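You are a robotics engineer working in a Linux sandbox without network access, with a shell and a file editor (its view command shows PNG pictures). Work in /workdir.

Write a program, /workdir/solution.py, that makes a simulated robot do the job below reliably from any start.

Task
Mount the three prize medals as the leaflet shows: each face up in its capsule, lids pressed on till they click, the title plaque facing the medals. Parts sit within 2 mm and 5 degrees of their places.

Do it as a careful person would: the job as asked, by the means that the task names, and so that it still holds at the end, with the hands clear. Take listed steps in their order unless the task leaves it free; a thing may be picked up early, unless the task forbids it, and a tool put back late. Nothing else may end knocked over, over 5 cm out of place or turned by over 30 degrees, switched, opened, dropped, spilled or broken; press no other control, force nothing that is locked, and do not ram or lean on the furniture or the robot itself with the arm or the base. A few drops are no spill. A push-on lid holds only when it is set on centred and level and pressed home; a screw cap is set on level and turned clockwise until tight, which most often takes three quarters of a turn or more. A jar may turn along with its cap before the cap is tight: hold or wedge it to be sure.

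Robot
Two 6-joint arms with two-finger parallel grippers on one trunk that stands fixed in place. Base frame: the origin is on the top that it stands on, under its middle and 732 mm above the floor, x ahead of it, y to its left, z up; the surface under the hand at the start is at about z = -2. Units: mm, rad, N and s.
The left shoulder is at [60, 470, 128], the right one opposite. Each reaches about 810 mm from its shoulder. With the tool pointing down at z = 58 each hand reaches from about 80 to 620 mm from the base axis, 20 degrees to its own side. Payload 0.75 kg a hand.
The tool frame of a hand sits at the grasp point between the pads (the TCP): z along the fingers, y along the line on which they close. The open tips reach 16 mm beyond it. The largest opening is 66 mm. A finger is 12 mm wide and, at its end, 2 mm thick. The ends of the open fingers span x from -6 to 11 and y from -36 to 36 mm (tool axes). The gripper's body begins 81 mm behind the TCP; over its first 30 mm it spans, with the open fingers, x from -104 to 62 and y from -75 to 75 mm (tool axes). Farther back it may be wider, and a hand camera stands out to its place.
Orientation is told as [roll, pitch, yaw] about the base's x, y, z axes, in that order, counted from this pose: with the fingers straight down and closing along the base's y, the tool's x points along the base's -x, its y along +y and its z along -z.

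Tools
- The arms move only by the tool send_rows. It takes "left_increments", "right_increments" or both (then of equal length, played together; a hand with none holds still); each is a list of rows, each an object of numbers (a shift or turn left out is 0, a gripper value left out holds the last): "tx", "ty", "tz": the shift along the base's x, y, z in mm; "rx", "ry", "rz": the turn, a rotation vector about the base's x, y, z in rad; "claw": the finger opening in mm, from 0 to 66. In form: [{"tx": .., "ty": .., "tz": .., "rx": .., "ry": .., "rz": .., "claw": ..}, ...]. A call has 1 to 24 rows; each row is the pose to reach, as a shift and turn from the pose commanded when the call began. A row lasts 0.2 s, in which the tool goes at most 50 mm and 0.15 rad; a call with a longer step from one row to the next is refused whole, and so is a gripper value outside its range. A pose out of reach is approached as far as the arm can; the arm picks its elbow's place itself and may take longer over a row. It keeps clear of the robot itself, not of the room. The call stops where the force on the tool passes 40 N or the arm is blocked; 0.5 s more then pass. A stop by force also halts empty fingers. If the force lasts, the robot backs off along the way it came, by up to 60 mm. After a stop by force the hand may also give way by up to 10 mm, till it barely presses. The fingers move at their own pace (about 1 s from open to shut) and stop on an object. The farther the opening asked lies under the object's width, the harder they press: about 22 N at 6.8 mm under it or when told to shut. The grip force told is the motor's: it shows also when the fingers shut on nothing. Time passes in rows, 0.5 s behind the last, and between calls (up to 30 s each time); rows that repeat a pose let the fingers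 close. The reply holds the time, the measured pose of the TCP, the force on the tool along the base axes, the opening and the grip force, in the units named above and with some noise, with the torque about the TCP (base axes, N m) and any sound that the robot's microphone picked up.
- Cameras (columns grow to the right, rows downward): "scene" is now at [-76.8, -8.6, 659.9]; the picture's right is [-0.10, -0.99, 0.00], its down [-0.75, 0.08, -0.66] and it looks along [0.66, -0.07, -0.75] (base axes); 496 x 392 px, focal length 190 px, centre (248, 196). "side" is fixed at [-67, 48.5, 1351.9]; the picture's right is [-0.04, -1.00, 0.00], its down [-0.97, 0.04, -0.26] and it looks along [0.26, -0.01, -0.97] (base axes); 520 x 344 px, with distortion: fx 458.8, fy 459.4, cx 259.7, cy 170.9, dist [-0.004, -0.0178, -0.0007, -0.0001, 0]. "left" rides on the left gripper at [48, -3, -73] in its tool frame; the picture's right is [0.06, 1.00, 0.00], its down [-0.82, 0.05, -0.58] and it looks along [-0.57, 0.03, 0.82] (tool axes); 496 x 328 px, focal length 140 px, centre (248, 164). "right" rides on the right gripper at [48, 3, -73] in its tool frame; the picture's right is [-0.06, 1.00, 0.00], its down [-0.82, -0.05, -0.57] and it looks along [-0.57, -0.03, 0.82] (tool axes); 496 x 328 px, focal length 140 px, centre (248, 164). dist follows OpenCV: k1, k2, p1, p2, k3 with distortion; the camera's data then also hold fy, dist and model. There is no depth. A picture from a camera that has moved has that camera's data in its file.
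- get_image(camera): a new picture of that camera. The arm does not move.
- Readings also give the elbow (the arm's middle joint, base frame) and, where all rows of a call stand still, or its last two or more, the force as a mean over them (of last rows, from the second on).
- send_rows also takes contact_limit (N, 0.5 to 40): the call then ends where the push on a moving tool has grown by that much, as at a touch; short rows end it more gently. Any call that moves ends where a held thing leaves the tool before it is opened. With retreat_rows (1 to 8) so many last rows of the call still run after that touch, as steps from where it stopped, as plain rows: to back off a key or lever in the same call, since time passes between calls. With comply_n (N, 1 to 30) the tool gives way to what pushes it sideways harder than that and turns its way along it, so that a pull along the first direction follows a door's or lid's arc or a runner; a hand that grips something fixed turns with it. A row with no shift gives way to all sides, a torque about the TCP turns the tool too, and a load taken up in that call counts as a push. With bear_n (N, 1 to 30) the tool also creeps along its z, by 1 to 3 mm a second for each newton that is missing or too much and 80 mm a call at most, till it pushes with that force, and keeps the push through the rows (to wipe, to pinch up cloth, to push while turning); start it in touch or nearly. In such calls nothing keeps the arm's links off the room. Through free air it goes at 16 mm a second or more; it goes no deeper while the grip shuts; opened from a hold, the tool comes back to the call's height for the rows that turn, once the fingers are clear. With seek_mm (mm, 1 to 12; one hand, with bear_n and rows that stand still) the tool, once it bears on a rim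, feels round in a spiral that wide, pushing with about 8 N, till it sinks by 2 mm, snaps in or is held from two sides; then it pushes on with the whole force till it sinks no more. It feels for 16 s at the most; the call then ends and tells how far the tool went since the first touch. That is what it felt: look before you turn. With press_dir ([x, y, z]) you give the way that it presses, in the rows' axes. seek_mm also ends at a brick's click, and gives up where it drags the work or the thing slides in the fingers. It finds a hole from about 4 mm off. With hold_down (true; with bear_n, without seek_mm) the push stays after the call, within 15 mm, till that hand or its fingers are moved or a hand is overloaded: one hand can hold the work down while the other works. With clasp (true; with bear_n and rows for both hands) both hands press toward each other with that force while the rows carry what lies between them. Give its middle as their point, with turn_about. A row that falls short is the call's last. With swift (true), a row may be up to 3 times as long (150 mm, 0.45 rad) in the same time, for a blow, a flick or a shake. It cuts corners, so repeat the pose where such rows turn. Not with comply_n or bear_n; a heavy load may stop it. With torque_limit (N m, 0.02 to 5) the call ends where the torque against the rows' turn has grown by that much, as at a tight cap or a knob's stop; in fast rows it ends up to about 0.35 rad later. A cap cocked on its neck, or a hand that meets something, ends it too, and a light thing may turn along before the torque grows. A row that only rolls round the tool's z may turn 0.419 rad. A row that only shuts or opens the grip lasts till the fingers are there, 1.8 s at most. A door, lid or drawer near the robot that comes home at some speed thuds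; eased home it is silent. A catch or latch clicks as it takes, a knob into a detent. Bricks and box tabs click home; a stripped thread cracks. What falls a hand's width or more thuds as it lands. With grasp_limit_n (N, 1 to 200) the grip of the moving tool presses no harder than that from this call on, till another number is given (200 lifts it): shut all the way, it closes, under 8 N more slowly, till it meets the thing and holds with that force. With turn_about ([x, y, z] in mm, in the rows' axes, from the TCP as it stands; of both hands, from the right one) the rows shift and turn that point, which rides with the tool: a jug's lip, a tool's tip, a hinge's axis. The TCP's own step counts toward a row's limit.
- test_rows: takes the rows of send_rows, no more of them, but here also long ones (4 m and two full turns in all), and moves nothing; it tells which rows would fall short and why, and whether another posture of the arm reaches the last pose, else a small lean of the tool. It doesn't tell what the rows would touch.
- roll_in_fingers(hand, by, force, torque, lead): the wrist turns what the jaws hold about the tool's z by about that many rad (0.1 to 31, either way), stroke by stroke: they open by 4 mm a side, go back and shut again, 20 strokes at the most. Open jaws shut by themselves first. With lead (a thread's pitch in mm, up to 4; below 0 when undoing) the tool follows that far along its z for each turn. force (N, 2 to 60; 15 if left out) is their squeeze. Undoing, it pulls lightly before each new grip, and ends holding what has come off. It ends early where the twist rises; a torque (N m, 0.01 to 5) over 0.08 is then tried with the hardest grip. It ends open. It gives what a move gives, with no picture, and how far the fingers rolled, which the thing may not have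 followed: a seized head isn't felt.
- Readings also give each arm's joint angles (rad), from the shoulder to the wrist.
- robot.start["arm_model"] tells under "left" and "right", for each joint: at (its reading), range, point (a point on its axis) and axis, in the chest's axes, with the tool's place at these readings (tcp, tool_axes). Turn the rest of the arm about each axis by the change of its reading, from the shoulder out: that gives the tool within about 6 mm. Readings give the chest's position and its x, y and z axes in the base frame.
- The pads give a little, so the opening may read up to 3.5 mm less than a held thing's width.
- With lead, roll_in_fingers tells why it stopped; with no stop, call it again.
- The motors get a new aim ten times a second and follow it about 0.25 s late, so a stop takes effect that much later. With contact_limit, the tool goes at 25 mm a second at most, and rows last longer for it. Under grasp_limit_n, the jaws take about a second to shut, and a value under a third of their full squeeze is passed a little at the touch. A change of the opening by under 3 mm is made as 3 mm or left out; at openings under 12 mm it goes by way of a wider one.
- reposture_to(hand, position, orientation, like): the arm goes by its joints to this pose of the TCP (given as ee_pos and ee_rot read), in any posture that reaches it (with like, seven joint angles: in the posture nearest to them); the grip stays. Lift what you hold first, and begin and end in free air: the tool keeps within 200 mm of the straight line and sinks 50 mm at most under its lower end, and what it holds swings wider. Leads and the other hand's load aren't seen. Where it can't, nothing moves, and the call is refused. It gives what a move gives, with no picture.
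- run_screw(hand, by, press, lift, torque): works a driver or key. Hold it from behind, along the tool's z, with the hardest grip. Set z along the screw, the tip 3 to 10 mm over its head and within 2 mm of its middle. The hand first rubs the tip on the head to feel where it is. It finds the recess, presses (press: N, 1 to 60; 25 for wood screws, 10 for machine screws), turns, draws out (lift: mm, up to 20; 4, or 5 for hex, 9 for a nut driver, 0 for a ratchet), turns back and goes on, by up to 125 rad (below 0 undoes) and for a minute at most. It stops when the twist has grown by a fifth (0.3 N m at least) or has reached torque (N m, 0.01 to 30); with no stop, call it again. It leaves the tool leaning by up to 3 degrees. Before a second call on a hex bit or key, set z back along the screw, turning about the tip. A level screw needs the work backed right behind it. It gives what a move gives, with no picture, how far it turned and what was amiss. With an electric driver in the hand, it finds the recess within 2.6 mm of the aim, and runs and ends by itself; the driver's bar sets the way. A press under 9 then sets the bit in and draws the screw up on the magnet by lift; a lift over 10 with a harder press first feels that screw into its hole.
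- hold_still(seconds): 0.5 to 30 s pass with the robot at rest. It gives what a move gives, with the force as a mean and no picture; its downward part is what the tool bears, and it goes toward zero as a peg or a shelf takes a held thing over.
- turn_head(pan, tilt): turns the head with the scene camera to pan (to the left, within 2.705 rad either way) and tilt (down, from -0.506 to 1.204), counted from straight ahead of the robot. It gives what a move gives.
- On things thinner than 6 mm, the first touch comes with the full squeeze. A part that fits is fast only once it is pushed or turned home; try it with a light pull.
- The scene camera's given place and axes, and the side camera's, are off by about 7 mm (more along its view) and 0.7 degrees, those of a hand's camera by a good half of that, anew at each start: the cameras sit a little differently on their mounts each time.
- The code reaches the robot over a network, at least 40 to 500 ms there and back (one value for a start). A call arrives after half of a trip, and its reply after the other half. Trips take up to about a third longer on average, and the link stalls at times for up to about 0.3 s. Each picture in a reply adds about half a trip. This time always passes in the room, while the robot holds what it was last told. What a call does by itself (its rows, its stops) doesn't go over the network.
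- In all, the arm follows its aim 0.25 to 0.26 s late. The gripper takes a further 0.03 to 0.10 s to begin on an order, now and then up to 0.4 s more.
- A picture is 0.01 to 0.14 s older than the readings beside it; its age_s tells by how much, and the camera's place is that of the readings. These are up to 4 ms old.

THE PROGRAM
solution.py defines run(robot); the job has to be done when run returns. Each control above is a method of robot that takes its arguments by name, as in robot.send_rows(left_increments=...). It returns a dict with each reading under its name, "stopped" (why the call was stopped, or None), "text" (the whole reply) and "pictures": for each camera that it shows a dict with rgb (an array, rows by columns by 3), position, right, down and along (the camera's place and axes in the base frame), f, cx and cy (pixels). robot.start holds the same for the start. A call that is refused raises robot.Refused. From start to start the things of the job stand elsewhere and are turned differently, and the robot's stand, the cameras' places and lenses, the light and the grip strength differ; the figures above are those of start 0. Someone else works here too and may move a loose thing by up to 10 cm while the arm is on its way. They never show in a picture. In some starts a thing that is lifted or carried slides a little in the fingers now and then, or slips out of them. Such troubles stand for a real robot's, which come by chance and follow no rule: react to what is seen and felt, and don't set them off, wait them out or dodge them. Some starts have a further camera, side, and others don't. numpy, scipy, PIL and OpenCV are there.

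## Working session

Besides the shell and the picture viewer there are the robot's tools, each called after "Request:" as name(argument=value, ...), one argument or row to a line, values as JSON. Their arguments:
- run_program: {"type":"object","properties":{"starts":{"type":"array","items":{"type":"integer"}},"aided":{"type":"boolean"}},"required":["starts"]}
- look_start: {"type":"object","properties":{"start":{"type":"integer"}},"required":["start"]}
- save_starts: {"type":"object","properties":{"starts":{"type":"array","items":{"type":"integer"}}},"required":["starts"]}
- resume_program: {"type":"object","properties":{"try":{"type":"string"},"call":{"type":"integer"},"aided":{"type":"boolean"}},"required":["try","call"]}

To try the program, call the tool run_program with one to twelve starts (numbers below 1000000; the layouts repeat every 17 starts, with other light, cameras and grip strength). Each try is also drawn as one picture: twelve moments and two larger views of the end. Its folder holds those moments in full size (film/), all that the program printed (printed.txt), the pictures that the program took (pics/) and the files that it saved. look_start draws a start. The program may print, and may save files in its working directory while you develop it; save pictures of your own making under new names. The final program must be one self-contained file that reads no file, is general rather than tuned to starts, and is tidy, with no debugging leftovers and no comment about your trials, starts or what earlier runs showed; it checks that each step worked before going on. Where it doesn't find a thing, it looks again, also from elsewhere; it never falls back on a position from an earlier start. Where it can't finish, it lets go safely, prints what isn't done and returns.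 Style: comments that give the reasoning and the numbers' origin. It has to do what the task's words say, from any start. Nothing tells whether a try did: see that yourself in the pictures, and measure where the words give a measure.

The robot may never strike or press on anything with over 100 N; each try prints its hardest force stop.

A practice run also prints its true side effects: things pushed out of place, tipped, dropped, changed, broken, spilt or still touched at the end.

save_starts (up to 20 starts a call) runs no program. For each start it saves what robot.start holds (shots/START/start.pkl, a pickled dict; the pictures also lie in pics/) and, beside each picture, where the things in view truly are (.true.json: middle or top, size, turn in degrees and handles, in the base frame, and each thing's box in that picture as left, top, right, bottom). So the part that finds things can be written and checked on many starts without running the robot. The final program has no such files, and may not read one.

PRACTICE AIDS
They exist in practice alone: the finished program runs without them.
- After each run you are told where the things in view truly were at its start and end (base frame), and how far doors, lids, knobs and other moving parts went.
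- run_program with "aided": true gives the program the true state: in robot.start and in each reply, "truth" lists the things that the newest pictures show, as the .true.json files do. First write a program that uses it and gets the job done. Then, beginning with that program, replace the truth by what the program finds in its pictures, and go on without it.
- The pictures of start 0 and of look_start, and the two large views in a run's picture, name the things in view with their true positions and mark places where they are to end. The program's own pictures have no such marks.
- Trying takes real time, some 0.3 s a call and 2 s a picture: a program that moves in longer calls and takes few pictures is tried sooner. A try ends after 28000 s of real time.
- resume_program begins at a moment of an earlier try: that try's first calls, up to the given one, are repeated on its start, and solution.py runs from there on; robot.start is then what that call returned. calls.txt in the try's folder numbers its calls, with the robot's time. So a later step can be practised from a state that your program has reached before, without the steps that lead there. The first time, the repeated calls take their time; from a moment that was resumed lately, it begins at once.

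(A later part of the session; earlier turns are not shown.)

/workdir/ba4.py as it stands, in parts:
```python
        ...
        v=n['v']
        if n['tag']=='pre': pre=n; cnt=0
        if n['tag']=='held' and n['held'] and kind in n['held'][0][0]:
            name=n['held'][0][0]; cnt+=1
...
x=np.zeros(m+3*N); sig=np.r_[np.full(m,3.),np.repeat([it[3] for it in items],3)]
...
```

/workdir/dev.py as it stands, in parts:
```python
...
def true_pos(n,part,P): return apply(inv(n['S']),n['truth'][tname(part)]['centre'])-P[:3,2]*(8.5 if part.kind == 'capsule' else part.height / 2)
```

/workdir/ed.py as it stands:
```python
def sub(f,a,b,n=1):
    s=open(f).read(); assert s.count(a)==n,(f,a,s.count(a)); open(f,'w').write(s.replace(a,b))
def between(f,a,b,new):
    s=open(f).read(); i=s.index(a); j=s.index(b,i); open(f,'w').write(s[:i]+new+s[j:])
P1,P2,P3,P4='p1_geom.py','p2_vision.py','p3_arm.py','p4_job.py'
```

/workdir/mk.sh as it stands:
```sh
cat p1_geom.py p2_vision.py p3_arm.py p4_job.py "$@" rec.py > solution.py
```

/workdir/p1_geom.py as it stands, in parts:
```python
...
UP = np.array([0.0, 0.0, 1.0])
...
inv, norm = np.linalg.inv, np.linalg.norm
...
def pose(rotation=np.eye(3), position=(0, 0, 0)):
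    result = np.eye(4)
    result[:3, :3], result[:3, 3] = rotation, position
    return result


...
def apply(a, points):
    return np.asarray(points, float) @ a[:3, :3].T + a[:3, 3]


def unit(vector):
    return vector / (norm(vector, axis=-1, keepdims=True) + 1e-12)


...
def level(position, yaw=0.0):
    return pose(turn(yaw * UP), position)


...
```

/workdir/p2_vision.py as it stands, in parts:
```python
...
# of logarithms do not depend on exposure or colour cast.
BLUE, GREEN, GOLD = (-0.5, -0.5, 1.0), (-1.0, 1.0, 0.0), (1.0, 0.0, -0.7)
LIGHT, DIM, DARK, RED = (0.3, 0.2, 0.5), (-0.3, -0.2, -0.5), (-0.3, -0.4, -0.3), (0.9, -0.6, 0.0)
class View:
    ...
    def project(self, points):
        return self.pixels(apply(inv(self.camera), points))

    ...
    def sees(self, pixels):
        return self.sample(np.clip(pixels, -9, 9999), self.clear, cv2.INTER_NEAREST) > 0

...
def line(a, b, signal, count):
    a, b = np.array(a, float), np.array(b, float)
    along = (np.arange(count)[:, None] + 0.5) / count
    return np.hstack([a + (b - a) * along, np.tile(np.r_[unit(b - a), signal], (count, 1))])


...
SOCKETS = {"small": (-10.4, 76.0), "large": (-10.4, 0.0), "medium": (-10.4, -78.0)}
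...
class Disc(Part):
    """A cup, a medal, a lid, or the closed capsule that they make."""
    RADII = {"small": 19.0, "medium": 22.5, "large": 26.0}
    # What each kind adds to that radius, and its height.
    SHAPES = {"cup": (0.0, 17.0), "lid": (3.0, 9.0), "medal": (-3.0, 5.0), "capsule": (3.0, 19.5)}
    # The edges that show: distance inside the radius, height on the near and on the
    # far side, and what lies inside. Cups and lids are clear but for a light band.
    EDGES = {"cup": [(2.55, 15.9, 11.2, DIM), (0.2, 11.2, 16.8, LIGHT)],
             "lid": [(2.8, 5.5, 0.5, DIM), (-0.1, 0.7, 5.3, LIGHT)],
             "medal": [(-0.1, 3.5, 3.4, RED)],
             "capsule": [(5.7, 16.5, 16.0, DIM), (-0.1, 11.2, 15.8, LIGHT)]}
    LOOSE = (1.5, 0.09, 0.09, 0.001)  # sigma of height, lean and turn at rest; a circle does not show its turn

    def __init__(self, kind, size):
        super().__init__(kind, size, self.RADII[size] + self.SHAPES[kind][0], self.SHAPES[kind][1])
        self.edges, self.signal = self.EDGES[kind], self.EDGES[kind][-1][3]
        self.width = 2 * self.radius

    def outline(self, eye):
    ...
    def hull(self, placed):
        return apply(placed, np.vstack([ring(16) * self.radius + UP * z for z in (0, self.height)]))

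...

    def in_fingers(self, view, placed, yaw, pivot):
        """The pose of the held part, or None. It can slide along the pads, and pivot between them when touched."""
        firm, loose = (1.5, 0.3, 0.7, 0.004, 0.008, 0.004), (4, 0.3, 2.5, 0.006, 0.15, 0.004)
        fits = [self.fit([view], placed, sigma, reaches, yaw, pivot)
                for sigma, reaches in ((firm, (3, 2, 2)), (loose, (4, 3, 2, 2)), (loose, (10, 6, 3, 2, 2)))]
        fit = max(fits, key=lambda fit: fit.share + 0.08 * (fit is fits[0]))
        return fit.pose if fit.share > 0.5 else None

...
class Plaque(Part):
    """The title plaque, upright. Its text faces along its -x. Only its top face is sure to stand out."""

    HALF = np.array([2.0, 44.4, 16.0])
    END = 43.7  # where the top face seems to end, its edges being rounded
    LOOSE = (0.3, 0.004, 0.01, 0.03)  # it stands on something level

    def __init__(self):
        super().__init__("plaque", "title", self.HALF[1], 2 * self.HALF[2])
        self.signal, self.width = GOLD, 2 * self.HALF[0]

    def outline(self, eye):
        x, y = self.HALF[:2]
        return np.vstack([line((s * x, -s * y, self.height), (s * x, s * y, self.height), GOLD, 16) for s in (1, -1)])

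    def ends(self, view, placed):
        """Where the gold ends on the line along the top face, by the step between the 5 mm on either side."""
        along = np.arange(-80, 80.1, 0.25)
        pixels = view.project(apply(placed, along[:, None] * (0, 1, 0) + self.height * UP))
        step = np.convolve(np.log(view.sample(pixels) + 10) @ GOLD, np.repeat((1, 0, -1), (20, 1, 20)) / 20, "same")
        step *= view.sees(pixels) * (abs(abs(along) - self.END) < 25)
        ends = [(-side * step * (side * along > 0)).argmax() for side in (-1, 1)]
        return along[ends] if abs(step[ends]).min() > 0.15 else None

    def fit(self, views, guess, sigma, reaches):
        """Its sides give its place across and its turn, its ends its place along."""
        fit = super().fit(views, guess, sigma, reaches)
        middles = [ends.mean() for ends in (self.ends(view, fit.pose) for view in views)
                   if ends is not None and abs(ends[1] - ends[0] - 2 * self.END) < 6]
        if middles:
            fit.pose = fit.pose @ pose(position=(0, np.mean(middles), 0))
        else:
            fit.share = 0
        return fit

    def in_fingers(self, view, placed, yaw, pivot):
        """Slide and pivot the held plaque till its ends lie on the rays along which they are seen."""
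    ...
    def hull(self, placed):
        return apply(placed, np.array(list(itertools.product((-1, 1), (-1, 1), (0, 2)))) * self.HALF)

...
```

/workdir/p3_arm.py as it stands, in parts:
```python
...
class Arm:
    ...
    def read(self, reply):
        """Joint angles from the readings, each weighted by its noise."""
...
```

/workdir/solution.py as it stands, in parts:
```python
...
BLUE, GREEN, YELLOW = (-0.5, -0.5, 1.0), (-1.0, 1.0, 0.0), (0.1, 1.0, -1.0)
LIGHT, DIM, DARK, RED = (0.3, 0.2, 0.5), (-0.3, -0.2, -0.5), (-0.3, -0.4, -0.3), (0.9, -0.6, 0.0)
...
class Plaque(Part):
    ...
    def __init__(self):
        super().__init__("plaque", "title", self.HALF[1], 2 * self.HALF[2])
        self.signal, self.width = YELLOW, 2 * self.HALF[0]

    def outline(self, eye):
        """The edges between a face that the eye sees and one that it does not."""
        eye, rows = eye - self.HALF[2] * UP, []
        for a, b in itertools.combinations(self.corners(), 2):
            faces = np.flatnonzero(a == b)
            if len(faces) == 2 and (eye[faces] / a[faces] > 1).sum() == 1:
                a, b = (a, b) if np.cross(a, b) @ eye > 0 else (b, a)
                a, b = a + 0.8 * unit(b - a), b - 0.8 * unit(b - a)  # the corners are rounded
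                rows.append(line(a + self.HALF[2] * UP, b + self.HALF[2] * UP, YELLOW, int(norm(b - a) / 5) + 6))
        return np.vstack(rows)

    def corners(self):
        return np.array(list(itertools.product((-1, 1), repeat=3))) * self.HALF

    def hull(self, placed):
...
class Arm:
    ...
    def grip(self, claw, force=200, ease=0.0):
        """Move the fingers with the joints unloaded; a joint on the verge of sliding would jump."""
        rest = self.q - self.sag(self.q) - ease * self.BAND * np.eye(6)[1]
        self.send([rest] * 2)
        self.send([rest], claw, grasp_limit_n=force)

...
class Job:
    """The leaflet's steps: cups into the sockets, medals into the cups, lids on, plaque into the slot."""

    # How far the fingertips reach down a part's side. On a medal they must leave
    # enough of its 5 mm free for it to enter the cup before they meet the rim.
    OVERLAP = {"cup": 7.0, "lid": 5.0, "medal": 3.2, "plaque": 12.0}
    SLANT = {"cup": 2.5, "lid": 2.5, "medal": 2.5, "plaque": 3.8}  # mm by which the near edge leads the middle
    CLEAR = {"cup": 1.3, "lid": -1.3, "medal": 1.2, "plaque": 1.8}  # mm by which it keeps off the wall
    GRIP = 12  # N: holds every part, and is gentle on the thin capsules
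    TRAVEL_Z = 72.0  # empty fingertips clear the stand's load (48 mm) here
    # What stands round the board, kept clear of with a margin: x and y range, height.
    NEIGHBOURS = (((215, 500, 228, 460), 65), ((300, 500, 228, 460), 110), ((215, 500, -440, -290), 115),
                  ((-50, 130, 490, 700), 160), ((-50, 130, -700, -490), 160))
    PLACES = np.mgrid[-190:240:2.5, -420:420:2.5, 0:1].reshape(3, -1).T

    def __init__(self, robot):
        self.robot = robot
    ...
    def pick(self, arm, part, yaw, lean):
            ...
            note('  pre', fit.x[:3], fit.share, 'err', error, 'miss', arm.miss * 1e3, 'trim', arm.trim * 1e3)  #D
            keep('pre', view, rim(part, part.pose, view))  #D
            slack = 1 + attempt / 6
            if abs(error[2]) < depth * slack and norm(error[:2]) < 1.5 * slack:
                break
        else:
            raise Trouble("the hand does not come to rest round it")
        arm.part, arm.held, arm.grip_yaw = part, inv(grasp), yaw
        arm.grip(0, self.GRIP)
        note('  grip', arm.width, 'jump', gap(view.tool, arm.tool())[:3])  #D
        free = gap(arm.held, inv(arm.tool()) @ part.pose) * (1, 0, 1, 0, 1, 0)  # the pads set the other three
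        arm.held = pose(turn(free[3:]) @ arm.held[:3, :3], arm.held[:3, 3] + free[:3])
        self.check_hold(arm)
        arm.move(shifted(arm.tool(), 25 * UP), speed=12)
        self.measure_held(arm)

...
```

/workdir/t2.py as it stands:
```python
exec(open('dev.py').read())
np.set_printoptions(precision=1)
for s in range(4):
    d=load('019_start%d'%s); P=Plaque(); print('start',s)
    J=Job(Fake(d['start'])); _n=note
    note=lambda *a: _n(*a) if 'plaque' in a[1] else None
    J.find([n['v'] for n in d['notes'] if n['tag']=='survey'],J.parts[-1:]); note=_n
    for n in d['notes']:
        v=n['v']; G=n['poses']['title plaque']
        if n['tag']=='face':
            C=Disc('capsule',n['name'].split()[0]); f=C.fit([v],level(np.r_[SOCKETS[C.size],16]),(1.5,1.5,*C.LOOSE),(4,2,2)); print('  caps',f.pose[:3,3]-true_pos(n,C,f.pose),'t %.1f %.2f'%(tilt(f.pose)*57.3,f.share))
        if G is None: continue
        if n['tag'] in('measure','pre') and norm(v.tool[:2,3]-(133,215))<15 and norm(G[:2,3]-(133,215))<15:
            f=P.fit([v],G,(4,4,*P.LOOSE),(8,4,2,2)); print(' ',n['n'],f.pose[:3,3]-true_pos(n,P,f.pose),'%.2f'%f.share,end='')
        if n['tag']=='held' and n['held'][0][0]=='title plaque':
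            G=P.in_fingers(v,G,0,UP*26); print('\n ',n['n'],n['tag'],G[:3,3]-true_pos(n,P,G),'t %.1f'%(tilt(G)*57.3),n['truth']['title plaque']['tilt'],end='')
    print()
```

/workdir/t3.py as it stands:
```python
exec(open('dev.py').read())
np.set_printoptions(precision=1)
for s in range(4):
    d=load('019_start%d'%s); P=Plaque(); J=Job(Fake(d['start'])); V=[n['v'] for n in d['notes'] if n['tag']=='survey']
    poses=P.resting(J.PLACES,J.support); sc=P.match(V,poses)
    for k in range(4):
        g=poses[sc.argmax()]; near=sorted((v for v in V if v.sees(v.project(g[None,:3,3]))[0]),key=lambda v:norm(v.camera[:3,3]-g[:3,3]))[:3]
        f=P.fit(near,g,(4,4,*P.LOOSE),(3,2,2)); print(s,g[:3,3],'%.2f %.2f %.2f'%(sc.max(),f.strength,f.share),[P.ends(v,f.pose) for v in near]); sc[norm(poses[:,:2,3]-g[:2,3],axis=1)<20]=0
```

```bash
cd /workdir && cat > e.py <<'E'
from ed import *
sub(P2,"BLUE, GREEN, GOLD = (-0.5, -0.5, 1.0), (-1.0, 1.0, 0.0), (1.0, 0.0, -0.7)","BLUE, GREEN, YELLOW, GOLD = (-0.5, -0.5, 1.0), (-1.0, 1.0, 0.0), (0.1, 1.0, -1.0), (1.0, 0.0, -0.7)")
sub(P2," Its text faces along its -x. Only its top face is sure to stand out."," Its text faces along its -x.")
sub(P2,"self.signal, self.width = GOLD,","self.signal, self.width = YELLOW,")
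sub(P2,"    END = 43.7","    EDGE_ON = 18.0  # mm from its plane, within which a camera makes out only its top face\n    END = 43.7")
between(P2,"        x, y = self.HALF[:2]\n","    def ends(",'''        """The edges between a face that the eye sees and one that it does not."""
        if abs(eye[0]) < self.EDGE_ON:
            return np.vstack([line(self.HALF * (s, -s, 2), self.HALF * (s, s, 2), GOLD, 16) for s in (1, -1)])
        middle, rows = self.HALF[2] * UP, []
        for a, b in itertools.combinations(self.hull(np.eye(4)) - middle, 2):
            faces = np.flatnonzero(a == b)
            if len(faces) == 2 and ((eye - middle)[faces] / a[faces] > 1).sum() == 1:
                a, b = (a, b) if np.cross(a, b) @ (eye - middle) > 0 else (b, a)
                a, b = a + 0.8 * unit(b - a), b - 0.8 * unit(b - a)  # the corners are rounded
                rows.append(line(a + middle, b + middle, YELLOW, int(norm(b - a) / 5) + 6))
        return np.vstack(rows)

''')
sub(P2,"step *= view.sees(pixels) * (abs(abs(along) - self.END) < 25)","step *= abs(abs(along) - self.END) < 25")
between(P2,'        """Its sides give its place','    def in_fingers(self, view, placed, yaw, pivot):\n        """Slide','''        """Seen edge on, its sides give its place across and its turn, and its ends its place along."""
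        fit = super().fit(views, guess, sigma, reaches)
        if len(views) == 1 and abs(apply(inv(fit.pose), views[0].camera[:3, 3])[0]) < self.EDGE_ON:
            ends = self.ends(views[0], fit.pose)
            if ends is not None and abs(ends[1] - ends[0] - 2 * self.END) < 7:
                fit.pose = fit.pose @ pose(position=(0, ends.mean(), 0))
            else:
                fit.share = 0
        return fit

''')
E
python3 e.py; python3 t3.py | cut -c1-50; python3 t2.py | grep -v caps
python3 - <<'E'
s=open('ba4.py').read()
s=s.replace("        if n['tag']=='pre': pre=n; cnt=0\n","""        if kind=='capsule':
            for size in SOCKETS:
                p=Disc(kind,size); P=level(true_pos(n,p,np.eye(4))) if n['S'] is not None else None
                if P is not None and n['tag'] in('face','search','verify','held') and norm(np.subtract(n['truth'][size+' capsule lid']['centre'],n['truth'][size+' capsule cup']['centre']))<7.6 and abs(P[2,3]-16)<1 and norm(P[:3,3]-v.camera[:3,3])<170 and v.sees(v.project(P[None,:3,3]))[0]: items.append((v,p,P,.5))
            continue
        if n['tag']=='pre': pre=n; cnt=0
""")
open('ba4.py','w').write(s)
E
python3 ba4.py capsule 019_start0 019_start1 019_start2 019_start3
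```

```text
0 [135. 215.   0.] 0.14 0.08 0.58 [array([-30. ,  
0 [ 217.5 -132.5  -14. ] 0.12 0.01 0.12 [None, Non
0 [ 220.  -112.5  -14. ] 0.11 0.01 0.24 [None, Non
0 [ 220.  -152.5  -14. ] 0.10 0.01 0.19 [None, Non
1 [132.5 215.    0. ] 0.18 0.11 0.59 [array([-44.5
1 [ 217.5 -147.5  -14. ] 0.13 0.02 0.22 [None, Non
1 [ 217.5 -175.   -14. ] 0.12 0.02 0.21 [None, Non
1 [237.5 -30.  -14. ] 0.12 0.02 0.18 [None, None, 
2 [132.5 215.    0. ] 0.19 0.11 0.59 [array([-43.2
2 [130.  242.5   0. ] 0.13 0.05 0.32 [None, array(
2 [185.  307.5 -14. ] 0.13 0.03 0.37 [None, None, 
2 [ 212.5 -137.5  -14. ] 0.12 0.00 0.10 [None, Non
3 [132.5 212.5   0. ] 0.18 0.09 0.50 [array([-45.5
3 [ 235.  -117.5  -14. ] 0.12 0.02 0.29 [None, Non
3 [187.5 300.  -14. ] 0.12 0.02 0.21 [None, None, 
3 [-150.  290.  -14.] 0.11 0.01 0.11 [None]
start 0
found title plaque 0.22 0.58 [133.2 214.6  -0.3]
  425 [-0.5  0.1 -0.7] 0.69  428 [-0.6  0.3 -0.4] 0.56  430 [-0.1  0.4 -0.5] 0.50
  434 held [-1.8  0.1  0.1] t 2.8 0
  436 held [-0.6  1.5 -1.5] t 5.7 5
  452 held [ 1.2  0.6 -0.9] t 3.7 4
  462 held [ 1.6  1.  -5. ] t 19.9 2
  474 held [-0.6  6.8  0.3] t 21.5 1
  476 held [-0.9  7.  -0.6] t 21.3 1
start 1
found title plaque 0.29 0.59 [132.  214.1  -0.1]
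  400 [-0.3  0.3 -0.5] 0.69  403 [ 0.  -0.3 -0.4] 0.50  405 [-0.3  0.2 -0.5] 0.56
  409 held [-1.2 -0.7 -2.9] t 2.6 0
  411 held [ 0.2 -1.1 -3. ] t 11.1 8
start 2
found title plaque 0.29 0.59 [131.6 213.9   0.3]
  379 [-0.   0.1  0.9] 0.69  382 [-0.3  0.4  0.5] 0.66  384 [-0.4  0.4  0.6] 0.59  402 [-1.3 -2.8  0.1] 0.66  405 [-1.5 -2.3  0.4] 0.59  407 [-1.6 -1.9  0.6] 0.69
  411 held [-0.8 -1.1  1.2] t 0.5 0
  413 held [-1.1  0.1  1.5] t 10.6 12
  429 held [-1.1  2.7 -3.1] t 3.0 6
  439 held [-0.9  0.8 -6.6] t 8.5 5
start 3
found title plaque 0.26 0.50 [133.3 214.6  -0.4]
  419 [-0.6  0.1 -0.8] 0.78  422 [-0.7  0.8 -0.4] 0.66  427 [-0.9  0.6 -0.4] 0.59  430 [-0.8  0.9 -0.4] 0.66  432 [-0.2  0.7 -0.5] 0.53  434 [-0.6  0.8 -0.6] 0.50
  438 held [-1.7  0.1 -0.9] t 0.7 1
  440 held [-0.4  1.2  0.4] t 5.0 5
27
[array([ 5.51, 13.45, 14.15]), array([ 0.15, 10.52, 16.66])] [0.04 0.22 0.2  0.05 0.22 0.19] share [0.95 0.9  0.86 0.91 0.72 0.63 0.78 0.77 0.86 0.9  0.87 0.8  0.66 0.77 0.98 0.74 0.86 0.94 0.94 0.93 0.69 0.73 0.75 1.   0.79 0.83 0.91]
pos rms [0.4  0.56 0.21] [ 0.19 -0.03 -0.  ]
```

```bash
cd /workdir && cat > e.py <<'E'
from ed import *
sub(P2,"(5.7, 16.5, 16.0, DIM), (-0.1, 11.2, 15.8, LIGHT)","(5.5, 13.5, 14.2, DIM), (0.15, 10.5, 16.7, LIGHT)")
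sub(P4,"        arm.grip(0, self.GRIP)\n","        arm.grip(0, 200 if part.kind == \"plaque\" else self.GRIP)\n")
sub(P4,"GRIP = 12  # N: holds every part, and is gentle on the thin capsules","GRIP = 12  # N: holds the round parts, and is gentle on the thin capsules; the metal plaque gets the full squeeze")
E
python3 e.py; ./mk.sh; python3 -m pyflakes solution.py 2>/dev/null | head; python3 -c "import solution"; rm -f faces.pkl; rm -rf runs/00* runs/01[0-8]*; df -h . | tail -1
```

```text
/dev/vda        252G  1.8G   80G   3% /
```

Request:
run_program(
  starts=[1,3,4,5,15,16],
  aided=true,
)

```text
start 1: the program ran to its end; ended at 743 s after 490 calls; force stops 0; side effects: none; picture: runs/020_start1/film.png
truly, at the start (base frame, mm): small capsule cup middle [173.0, 211.0, 6.0], turned -27.0 degrees; bronze prize medal middle [371.0, -68.0, 16.0], turned -92.0 degrees; large capsule cup middle [331.0, 191.0, 13.0], turned -10.0 degrees; gold prize medal middle [368.0, -158.0, 16.0], turned -92.0 degrees; medium capsule cup middle [253.0, 256.0, 9.0], turned -89.0 degrees; silver prize medal middle [374.0, 27.0, 16.0], turned -92.0 degrees; title plaque middle [401.0, 146.0, 21.0], turned -92.0 degrees; small capsule lid middle [332.0, -234.0, 9.0], turned 131.0 degrees; large capsule lid middle [204.0, -383.0, 6.0], turned 56.0 degrees; medium capsule lid middle [170.0, -241.0, 7.0], turned 43.0 degrees; postage printer print key middle [546.0, -439.0, 121.0], slid to -0.0 (shut 0.0, open 3.0); postage printer middle [558.0, -439.0, 53.0], turned -92.0 degrees; numbering press knob middle [273.0, -640.0, 66.0], turned to -0.0 degrees (shut 0.0, open 18.0); sleeve heat sealer bar middle [591.0, 270.0, 87.0], turned to -0.0 degrees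 (shut 0.0, open 24.0); numbering press middle [277.0, -640.0, 34.0], turned -92.0 degrees; library seal press lever middle [288.0, 510.0, 124.0], turned to -0.0 degrees (shut 0.0, open 26.0)
truly, at the end (base frame, mm): small capsule cup middle [253.0, 11.0, 29.0], turned 32.0 degrees; bronze prize medal middle [252.0, 11.0, 35.0], turned -92.0 degrees; large capsule cup middle [250.0, -64.0, 29.0], turned -5.0 degrees; gold prize medal middle [250.0, -65.0, 35.0], turned -90.0 degrees; medium capsule cup middle [248.0, -142.0, 29.0], turned -109.0 degrees; silver prize medal middle [248.0, -142.0, 35.0], turned -91.0 degrees; title plaque middle [300.0, -65.0, 37.0], turned -92.0 degrees; small capsule lid middle [253.0, 11.0, 36.0], turned 156.0 degrees; large capsule lid middle [250.0, -64.0, 36.0], turned 76.0 degrees; medium capsule lid middle [248.0, -142.0, 36.0], turned -45.0 degrees; library seal press lever middle [288.0, 510.0, 124.0], turned to -0.0 degrees (shut 0.0, open 26.0); library seal press seal die middle [315.0, 509.0, 50.0], slid to -0.0 (shut 0.0, open 16.0); library seal press middle [315.0, 509.0, 41.0], turned -92.0 degrees; numbering press knob middle [273.0, -640.0, 66.0], turned to -0.0 degrees (shut 0.0, open 18.0); postage printer print key middle [546.0, -439.0, 121.0], slid to -0.0 (shut 0.0, open 3.0); coin counting bank zero key middle [527.0, 557.0, 71.0], slid to -0.0 (shut 0.0, open 3.0)
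truly, parts that move: postage printer print key slides from 0 (shut) to 3 (open) mm: -0 at the start, -0 to -0 on the way, -0 at the end; numbering press knob turns from 0 (shut) to 18 (open) degrees: -0 at the start, -0 to -0 on the way, -0 at the end; sleeve heat sealer bar turns from 0 (shut) to 24 (open) degrees: -0 at the start, -0 to -0 on the way, -0 at the end; library seal press lever turns from 0 (shut) to 26 (open) degrees: -0 at the start, -0 to -0 on the way, -0 at the end; library seal press seal die slides from 0 (shut) to 16 (open) mm: -0 at the start, -0 to -0 on the way, -0 at the end; coin counting bank zero key slides from 0 (shut) to 3 (open) mm: -0 at the start, -0 to -0 on the way, -0 at the end; desk right top drawer slides from 0 (shut) to 360 (open) mm: 0 at the start, 0 to 0 on the way, 0 at the end
All three medals and the plaque are mounted.

start 3: the program ran to its end; ended at 758 s after 516 calls; force stops 0; side effects: none; picture: runs/020_start3/film.png
truly, at the start (base frame, mm): small capsule cup middle [418.0, 278.0, 9.0], turned 48.0 degrees; bronze prize medal middle [366.0, 32.0, 18.0], turned -85.0 degrees; large capsule cup middle [298.0, 247.0, 15.0], turned 95.0 degrees; gold prize medal middle [373.0, -58.0, 18.0], turned -85.0 degrees; medium capsule cup middle [326.0, 335.0, 15.0], turned -46.0 degrees; silver prize medal middle [358.0, 127.0, 18.0], turned -85.0 degrees; title plaque middle [371.0, 248.0, 23.0], turned -85.0 degrees; small capsule lid middle [411.0, -169.0, 11.0], turned -179.0 degrees; large capsule lid middle [215.0, -286.0, 8.0], turned 76.0 degrees; medium capsule lid middle [311.0, -292.0, 8.0], turned 14.0 degrees; medal stand middle [256.0, 23.0, 20.0], turned -85.0 degrees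; medal board middle [301.0, 27.0, 5.0], turned -85.0 degrees; medal leaflet middle [573.0, 33.0, 125.0], turned -82.0 degrees; sleeve heat sealer bar middle [547.0, 393.0, 89.0], turned to -0.0 degrees (shut 0.0, open 24.0); library seal press lever middle [219.0, 597.0, 125.0], turned to -0.0 degrees (shut 0.0, open 26.0); sleeve heat sealer middle [536.0, 392.0, 31.0], turned -85.0 degrees
truly, at the end (base frame, mm): small capsule cup middle [240.0, 99.0, 31.0], turned -7.0 degrees; bronze prize medal middle [240.0, 98.0, 37.0], turned -84.0 degrees; large capsule cup middle [245.0, 22.0, 31.0], turned 71.0 degrees; gold prize medal middle [244.0, 22.0, 37.0], turned -84.0 degrees; medium capsule cup middle [252.0, -55.0, 31.0], turned -112.0 degrees; silver prize medal middle [251.0, -55.0, 37.0], turned -85.0 degrees; title plaque middle [295.0, 27.0, 39.0], turned -85.0 degrees; small capsule lid middle [240.0, 99.0, 38.0], turned -162.0 degrees; large capsule lid middle [245.0, 22.0, 38.0], turned 81.0 degrees; medium capsule lid middle [252.0, -55.0, 38.0], turned 44.0 degrees; numbering press knob middle [332.0, -548.0, 68.0], turned to -0.0 degrees (shut 0.0, open 18.0); library seal press lever middle [219.0, 597.0, 125.0], turned to -0.0 degrees (shut 0.0, open 26.0); library seal press seal die middle [246.0, 599.0, 51.0], slid to -0.0 (shut 0.0, open 16.0); numbering press middle [336.0, -547.0, 36.0], turned -85.0 degrees; library seal press middle [246.0, 599.0, 43.0], turned -85.0 degrees; sleeve heat sealer bar middle [547.0, 393.0, 89.0], turned to -0.0 degrees (shut 0.0, open 24.0)
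truly, parts that move: sleeve heat sealer bar turns from 0 (shut) to 24 (open) degrees: -0 at the start, -0 to -0 on the way, -0 at the end; library seal press lever turns from 0 (shut) to 26 (open) degrees: -0 at the start, -0 to -0 on the way, -0 at the end; library seal press seal die slides from 0 (shut) to 16 (open) mm: -0 at the start, -0 to -0 on the way, -0 at the end; numbering press knob turns from 0 (shut) to 18 (open) degrees: -0 at the start, -0 to -0 on the way, -0 at the end; postage printer print key slides from 0 (shut) to 3 (open) mm: -0 at the start, -0 to -0 on the way, -0 at the end; desk right top drawer slides from 0 (shut) to 360 (open) mm: 66.8 at the start, 66.8 to 66.8 on the way, 66.8 at the end
All three medals and the plaque are mounted.

start 4: the program ran to its end; ended at 710 s after 481 calls; force stops 0; side effects: none; picture: runs/020_start4/film.png
truly, at the start (base frame, mm): small capsule cup middle [447.0, 216.0, 21.0], turned -8.0 degrees; bronze prize medal middle [383.0, -4.0, 24.0], turned -91.0 degrees; large capsule cup middle [300.0, 188.0, 21.0], turned 31.0 degrees; gold prize medal middle [381.0, -94.0, 24.0], turned -91.0 degrees; medium capsule cup middle [328.0, 267.0, 21.0], turned -106.0 degrees; silver prize medal middle [386.0, 91.0, 24.0], turned -91.0 degrees; title plaque middle [412.0, 210.0, 28.0], turned -91.0 degrees; small capsule lid middle [405.0, -198.0, 17.0], turned 82.0 degrees; large capsule lid middle [265.0, -308.0, 17.0], turned -89.0 degrees; medium capsule lid middle [173.0, -177.0, 11.0], turned -148.0 degrees; medal stand middle [273.0, -2.0, 25.0], turned -91.0 degrees; sleeve heat sealer bar middle [601.0, 335.0, 95.0], turned to -0.0 degrees (shut 0.0, open 24.0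); medal board middle [318.0, -3.0, 10.0], turned -91.0 degrees; sleeve heat sealer middle [590.0, 335.0, 36.0], turned -91.0 degrees; library seal press lever middle [297.0, 573.0, 131.0], turned to -0.0 degrees (shut 0.0, open 26.0); library seal press seal die middle [324.0, 572.0, 57.0], slid to -0.0 (shut 0.0, open 16.0)
truly, at the end (base frame, mm): small capsule cup middle [264.0, 76.0, 37.0], turned -93.0 degrees; bronze prize medal middle [264.0, 77.0, 42.0], turned -90.0 degrees; large capsule cup middle [263.0, 0.0, 37.0], turned 13.0 degrees; gold prize medal middle [263.0, 0.0, 42.0], turned -92.0 degrees; medium capsule cup middle [260.0, -78.0, 37.0], turned -136.0 degrees; silver prize medal middle [260.0, -77.0, 42.0], turned -89.0 degrees; title plaque middle [312.0, -1.0, 44.0], turned -91.0 degrees; small capsule lid middle [264.0, 76.0, 43.0], turned 99.0 degrees; large capsule lid middle [263.0, 0.0, 43.0], turned -61.0 degrees; medium capsule lid middle [260.0, -78.0, 43.0], turned 135.0 degrees; library seal press lever middle [297.0, 573.0, 131.0], turned to -0.0 degrees (shut 0.0, open 26.0); numbering press knob middle [288.0, -577.0, 73.0], turned to -0.0 degrees (shut 0.0, open 18.0); library seal press seal die middle [324.0, 572.0, 57.0], slid to -0.0 (shut 0.0, open 16.0); library seal press middle [324.0, 572.0, 48.0], turned -91.0 degrees; numbering press middle [292.0, -577.0, 41.0], turned -91.0 degrees; postage printer print key middle [560.0, -374.0, 128.0], slid to -0.0 (shut 0.0, open 3.0)
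truly, parts that move: sleeve heat sealer bar turns from 0 (shut) to 24 (open) degrees: -0 at the start, -0 to -0 on the way, -0 at the end; library seal press lever turns from 0 (shut) to 26 (open) degrees: -0 at the start, -0 to -0 on the way, -0 at the end; library seal press seal die slides from 0 (shut) to 16 (open) mm: -0 at the start, -0 to -0 on the way, -0 at the end; numbering press knob turns from 0 (shut) to 18 (open) degrees: -0 at the start, -0 to -0 on the way, -0 at the end; postage printer print key slides from 0 (shut) to 3 (open) mm: -0 at the start, -0 to -0 on the way, -0 at the end; coin counting bank zero key slides from 0 (shut) to 3 (open) mm: -0 at the start, -0 to -0 on the way, -0 at the end; desk right top drawer slides from 0 (shut) to 360 (open) mm: 0 at the start, 0 to 0 on the way, 0 at the end
All three medals and the plaque are mounted.

start 5: the program ran to its end; ended at 964 s after 662 calls; force stops 0; side effects: none; picture: runs/020_start5/film.png
truly, at the start (base frame, mm): small capsule cup middle [232.0, 197.0, 20.0], turned 96.0 degrees; bronze prize medal middle [400.0, -92.0, 23.0], turned -90.0 degrees; large capsule cup middle [254.0, 124.0, 20.0], turned -170.0 degrees; gold prize medal middle [400.0, -182.0, 23.0], turned -90.0 degrees; medium capsule cup middle [415.0, 206.0, 20.0], turned -2.0 degrees; silver prize medal middle [399.0, 3.0, 23.0], turned -90.0 degrees; title plaque middle [421.0, 123.0, 27.0], turned -90.0 degrees; small capsule lid middle [392.0, -342.0, 16.0], turned -51.0 degrees; large capsule lid middle [245.0, -370.0, 16.0], turned 61.0 degrees; medium capsule lid middle [266.0, -266.0, 16.0], turned -90.0 degrees; medal stand middle [290.0, -93.0, 24.0], turned -90.0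 degrees; sleeve heat sealer bar middle [606.0, 254.0, 93.0], turned to -0.0 degrees (shut 0.0, open 24.0); library seal press lever middle [294.0, 481.0, 130.0], turned to -0.0 degrees (shut 0.0, open 26.0); medal board middle [335.0, -93.0, 9.0], turned -90.0 degrees; sleeve heat sealer middle [595.0, 254.0, 35.0], turned -90.0 degrees; library seal press seal die middle [321.0, 482.0, 56.0], slid to -0.0 (shut 0.0, open 16.0)
truly, at the end (base frame, mm): small capsule cup middle [278.0, -17.0, 36.0], turned 90.0 degrees; bronze prize medal middle [277.0, -18.0, 41.0], turned -88.0 degrees; large capsule cup middle [278.0, -94.0, 36.0], turned -180.0 degrees; gold prize medal middle [277.0, -94.0, 41.0], turned -90.0 degrees; medium capsule cup middle [279.0, -171.0, 36.0], turned -65.0 degrees; silver prize medal middle [279.0, -172.0, 41.0], turned -90.0 degrees; title plaque middle [328.0, -92.0, 43.0], turned -89.0 degrees; small capsule lid middle [278.0, -17.0, 42.0], turned -9.0 degrees; large capsule lid middle [278.0, -94.0, 42.0], turned 93.0 degrees; medium capsule lid middle [279.0, -171.0, 42.0], turned -78.0 degrees; library seal press lever middle [294.0, 481.0, 130.0], turned to -0.0 degrees (shut 0.0, open 26.0); library seal press seal die middle [321.0, 482.0, 56.0], slid to -0.0 (shut 0.0, open 16.0); library seal press middle [321.0, 482.0, 47.0], turned -89.0 degrees; numbering press knob middle [324.0, -668.0, 72.0], turned to -0.0 degrees (shut 0.0, open 18.0); postage printer print key middle [589.0, -456.0, 127.0], slid to -0.0 (shut 0.0, open 3.0); hole punch middle [297.0, 672.0, 28.0], turned -90.0 degrees
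truly, parts that move: sleeve heat sealer bar turns from 0 (shut) to 24 (open) degrees: -0 at the start, -0 to -0 on the way, -0 at the end; library seal press lever turns from 0 (shut) to 26 (open) degrees: -0 at the start, -0 to -0 on the way, -0 at the end; library seal press seal die slides from 0 (shut) to 16 (open) mm: -0 at the start, -0 to -0 on the way, -0 at the end; hole punch lever turns from 0 (shut) to 20 (open) degrees: -0 at the start, -0 to -0 on the way, -0 at the end; numbering press knob turns from 0 (shut) to 18 (open) degrees: -0 at the start, -0 to -0 on the way, -0 at the end; postage printer print key slides from 0 (shut) to 3 (open) mm: -0 at the start, -0 to -0 on the way, -0 at the end; coin counting bank zero key slides from 0 (shut) to 3 (open) mm: -0 at the start, -0 to -0 on the way, -0 at the end
medium capsule: every try has failed
Not done: medium capsule

start 15: the program ran to its end; ended at 697 s after 499 calls; force stops 0; side effects: none; picture: runs/020_start15/film.png
truly, at the start (base frame, mm): small capsule cup middle [399.0, 243.0, 18.0], turned -88.0 degrees; bronze prize medal middle [351.0, -71.0, 25.0], turned -96.0 degrees; large capsule cup middle [280.0, 95.0, 22.0], turned 82.0 degrees; gold prize medal middle [341.0, -161.0, 25.0], turned -96.0 degrees; medium capsule cup middle [322.0, 176.0, 22.0], turned 71.0 degrees; silver prize medal middle [361.0, 23.0, 25.0], turned -96.0 degrees; title plaque middle [398.0, 140.0, 30.0], turned -96.0 degrees; small capsule lid middle [326.0, -251.0, 18.0], turned -71.0 degrees; large capsule lid middle [148.0, -344.0, 18.0], turned 175.0 degrees; medium capsule lid middle [324.0, -365.0, 18.0], turned 56.0 degrees; medal stand middle [242.0, -59.0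, 27.0], turned -96.0 degrees; medal board middle [286.0, -64.0, 12.0], turned -96.0 degrees; medal leaflet middle [528.0, -125.0, 132.0], turned -95.0 degrees; sleeve heat sealer bar middle [597.0, 248.0, 96.0], turned to -0.0 degrees (shut 0.0, open 24.0); library seal press lever middle [314.0, 512.0, 132.0], turned to -0.0 degrees (shut 0.0, open 26.0); picture postcard middle [687.0, -174.0, 308.0], turned -96.0 degrees
truly, at the end (base frame, mm): small capsule cup middle [239.0, 18.0, 38.0], turned 153.0 degrees; bronze prize medal middle [239.0, 18.0, 44.0], turned -96.0 degrees; large capsule cup middle [231.0, -57.0, 38.0], turned 71.0 degrees; gold prize medal middle [231.0, -58.0, 44.0], turned -95.0 degrees; medium capsule cup middle [222.0, -135.0, 38.0], turned 5.0 degrees; silver prize medal middle [222.0, -136.0, 44.0], turned -96.0 degrees; title plaque middle [280.0, -63.0, 46.0], turned -96.0 degrees; small capsule lid middle [239.0, 18.0, 45.0], turned -42.0 degrees; large capsule lid middle [231.0, -57.0, 45.0], turned -171.0 degrees; medium capsule lid middle [222.0, -135.0, 45.0], turned 75.0 degrees; library seal press lever middle [314.0, 512.0, 132.0], turned to -0.0 degrees (shut 0.0, open 26.0); library seal press seal die middle [341.0, 509.0, 58.0], slid to -0.0 (shut 0.0, open 16.0); postage printer print key middle [495.0, -455.0, 130.0], slid to -0.0 (shut 0.0, open 3.0); library seal press middle [341.0, 509.0, 50.0], turned -96.0 degrees; numbering press knob middle [207.0, -634.0, 75.0], turned to -0.0 degrees (shut 0.0, open 18.0); postage printer middle [508.0, -456.0, 62.0], turned -96.0 degrees
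truly, parts that move: sleeve heat sealer bar turns from 0 (shut) to 24 (open) degrees: -0 at the start, -0 to -0 on the way, -0 at the end; library seal press lever turns from 0 (shut) to 26 (open) degrees: -0 at the start, -0 to -0 on the way, -0 at the end; library seal press seal die slides from 0 (shut) to 16 (open) mm: -0 at the start, -0 to -0 on the way, -0 at the end; postage printer print key slides from 0 (shut) to 3 (open) mm: -0 at the start, -0 to -0 on the way, -0 at the end; numbering press knob turns from 0 (shut) to 18 (open) degrees: -0 at the start, -0 to -0 on the way, -0 at the end; hole punch lever turns from 0 (shut) to 20 (open) degrees: -0 at the start, -0 to -0 on the way, -0 at the end; desk right top drawer slides from 0 (shut) to 360 (open) mm: 30.3 at the start, 30.3 to 30.3 on the way, 30.3 at the end
All three medals and the plaque are mounted.

start 16: the program ran to its end; ended at 811 s after 582 calls; force stops 0; side effects: none; picture: runs/020_start16/film.png
truly, at the start (base frame, mm): small capsule cup middle [146.0, 311.0, 14.0], turned -157.0 degrees; bronze prize medal middle [374.0, 68.0, 21.0], turned -83.0 degrees; large capsule cup middle [245.0, 244.0, 18.0], turned 100.0 degrees; gold prize medal middle [385.0, -21.0, 21.0], turned -83.0 degrees; medium capsule cup middle [295.0, 364.0, 18.0], turned -118.0 degrees; silver prize medal middle [363.0, 162.0, 21.0], turned -83.0 degrees; title plaque middle [372.0, 284.0, 26.0], turned -83.0 degrees; small capsule lid middle [390.0, -177.0, 14.0], turned 45.0 degrees; large capsule lid middle [243.0, -228.0, 14.0], turned 119.0 degrees; medium capsule lid middle [310.0, -124.0, 14.0], turned 99.0 degrees; numbering press knob middle [363.0, -512.0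, 71.0], turned to -0.0 degrees (shut 0.0, open 18.0); numbering press middle [367.0, -512.0, 39.0], turned -83.0 degrees; postage printer print key middle [603.0, -272.0, 126.0], slid to -0.0 (shut 0.0, open 3.0); postcard bundle middle [665.0, -491.0, 51.0], turned -102.0 degrees; postcard bundle middle [653.0, -483.0, 29.0], turned -76.0 degrees; library seal press lever middle [206.0, 627.0, 128.0], turned to -0.0 degrees (shut 0.0, open 26.0)
truly, at the end (base frame, mm): small capsule cup middle [246.0, 130.0, 34.0], turned 173.0 degrees; bronze prize medal middle [245.0, 130.0, 40.0], turned -83.0 degrees; large capsule cup middle [255.0, 54.0, 34.0], turned 83.0 degrees; gold prize medal middle [255.0, 53.0, 40.0], turned -83.0 degrees; medium capsule cup middle [264.0, -23.0, 34.0], turned -157.0 degrees; silver prize medal middle [264.0, -23.0, 40.0], turned -84.0 degrees; title plaque middle [304.0, 59.0, 42.0], turned -83.0 degrees; small capsule lid middle [246.0, 130.0, 41.0], turned 112.0 degrees; large capsule lid middle [255.0, 54.0, 41.0], turned 136.0 degrees; medium capsule lid middle [264.0, -23.0, 41.0], turned 138.0 degrees; numbering press knob middle [363.0, -512.0, 71.0], turned to -0.0 degrees (shut 0.0, open 18.0); library seal press lever middle [206.0, 627.0, 128.0], turned to -0.0 degrees (shut 0.0, open 26.0); numbering press middle [367.0, -512.0, 39.0], turned -83.0 degrees; library seal press seal die middle [232.0, 630.0, 55.0], slid to -0.0 (shut 0.0, open 16.0); sleeve heat sealer bar middle [541.0, 436.0, 92.0], turned to -0.0 degrees (shut 0.0, open 24.0); library seal press middle [232.0, 630.0, 46.0], turned -83.0 degrees
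truly, parts that move: numbering press knob turns from 0 (shut) to 18 (open) degrees: -0 at the start, -0 to -0 on the way, -0 at the end; postage printer print key slides from 0 (shut) to 3 (open) mm: -0 at the start, -0 to -0 on the way, -0 at the end; library seal press lever turns from 0 (shut) to 26 (open) degrees: -0 at the start, -0 to -0 on the way, -0 at the end; library seal press seal die slides from 0 (shut) to 16 (open) mm: -0 at the start, -0 to -0 on the way, -0 at the end; sleeve heat sealer bar turns from 0 (shut) to 24 (open) degrees: -0 at the start, -0 to -0 on the way, -0 at the end; desk right top drawer slides from 0 (shut) to 360 (open) mm: 0 at the start, 0 to 0 on the way, 0 at the end
All three medals and the plaque are mounted.
```

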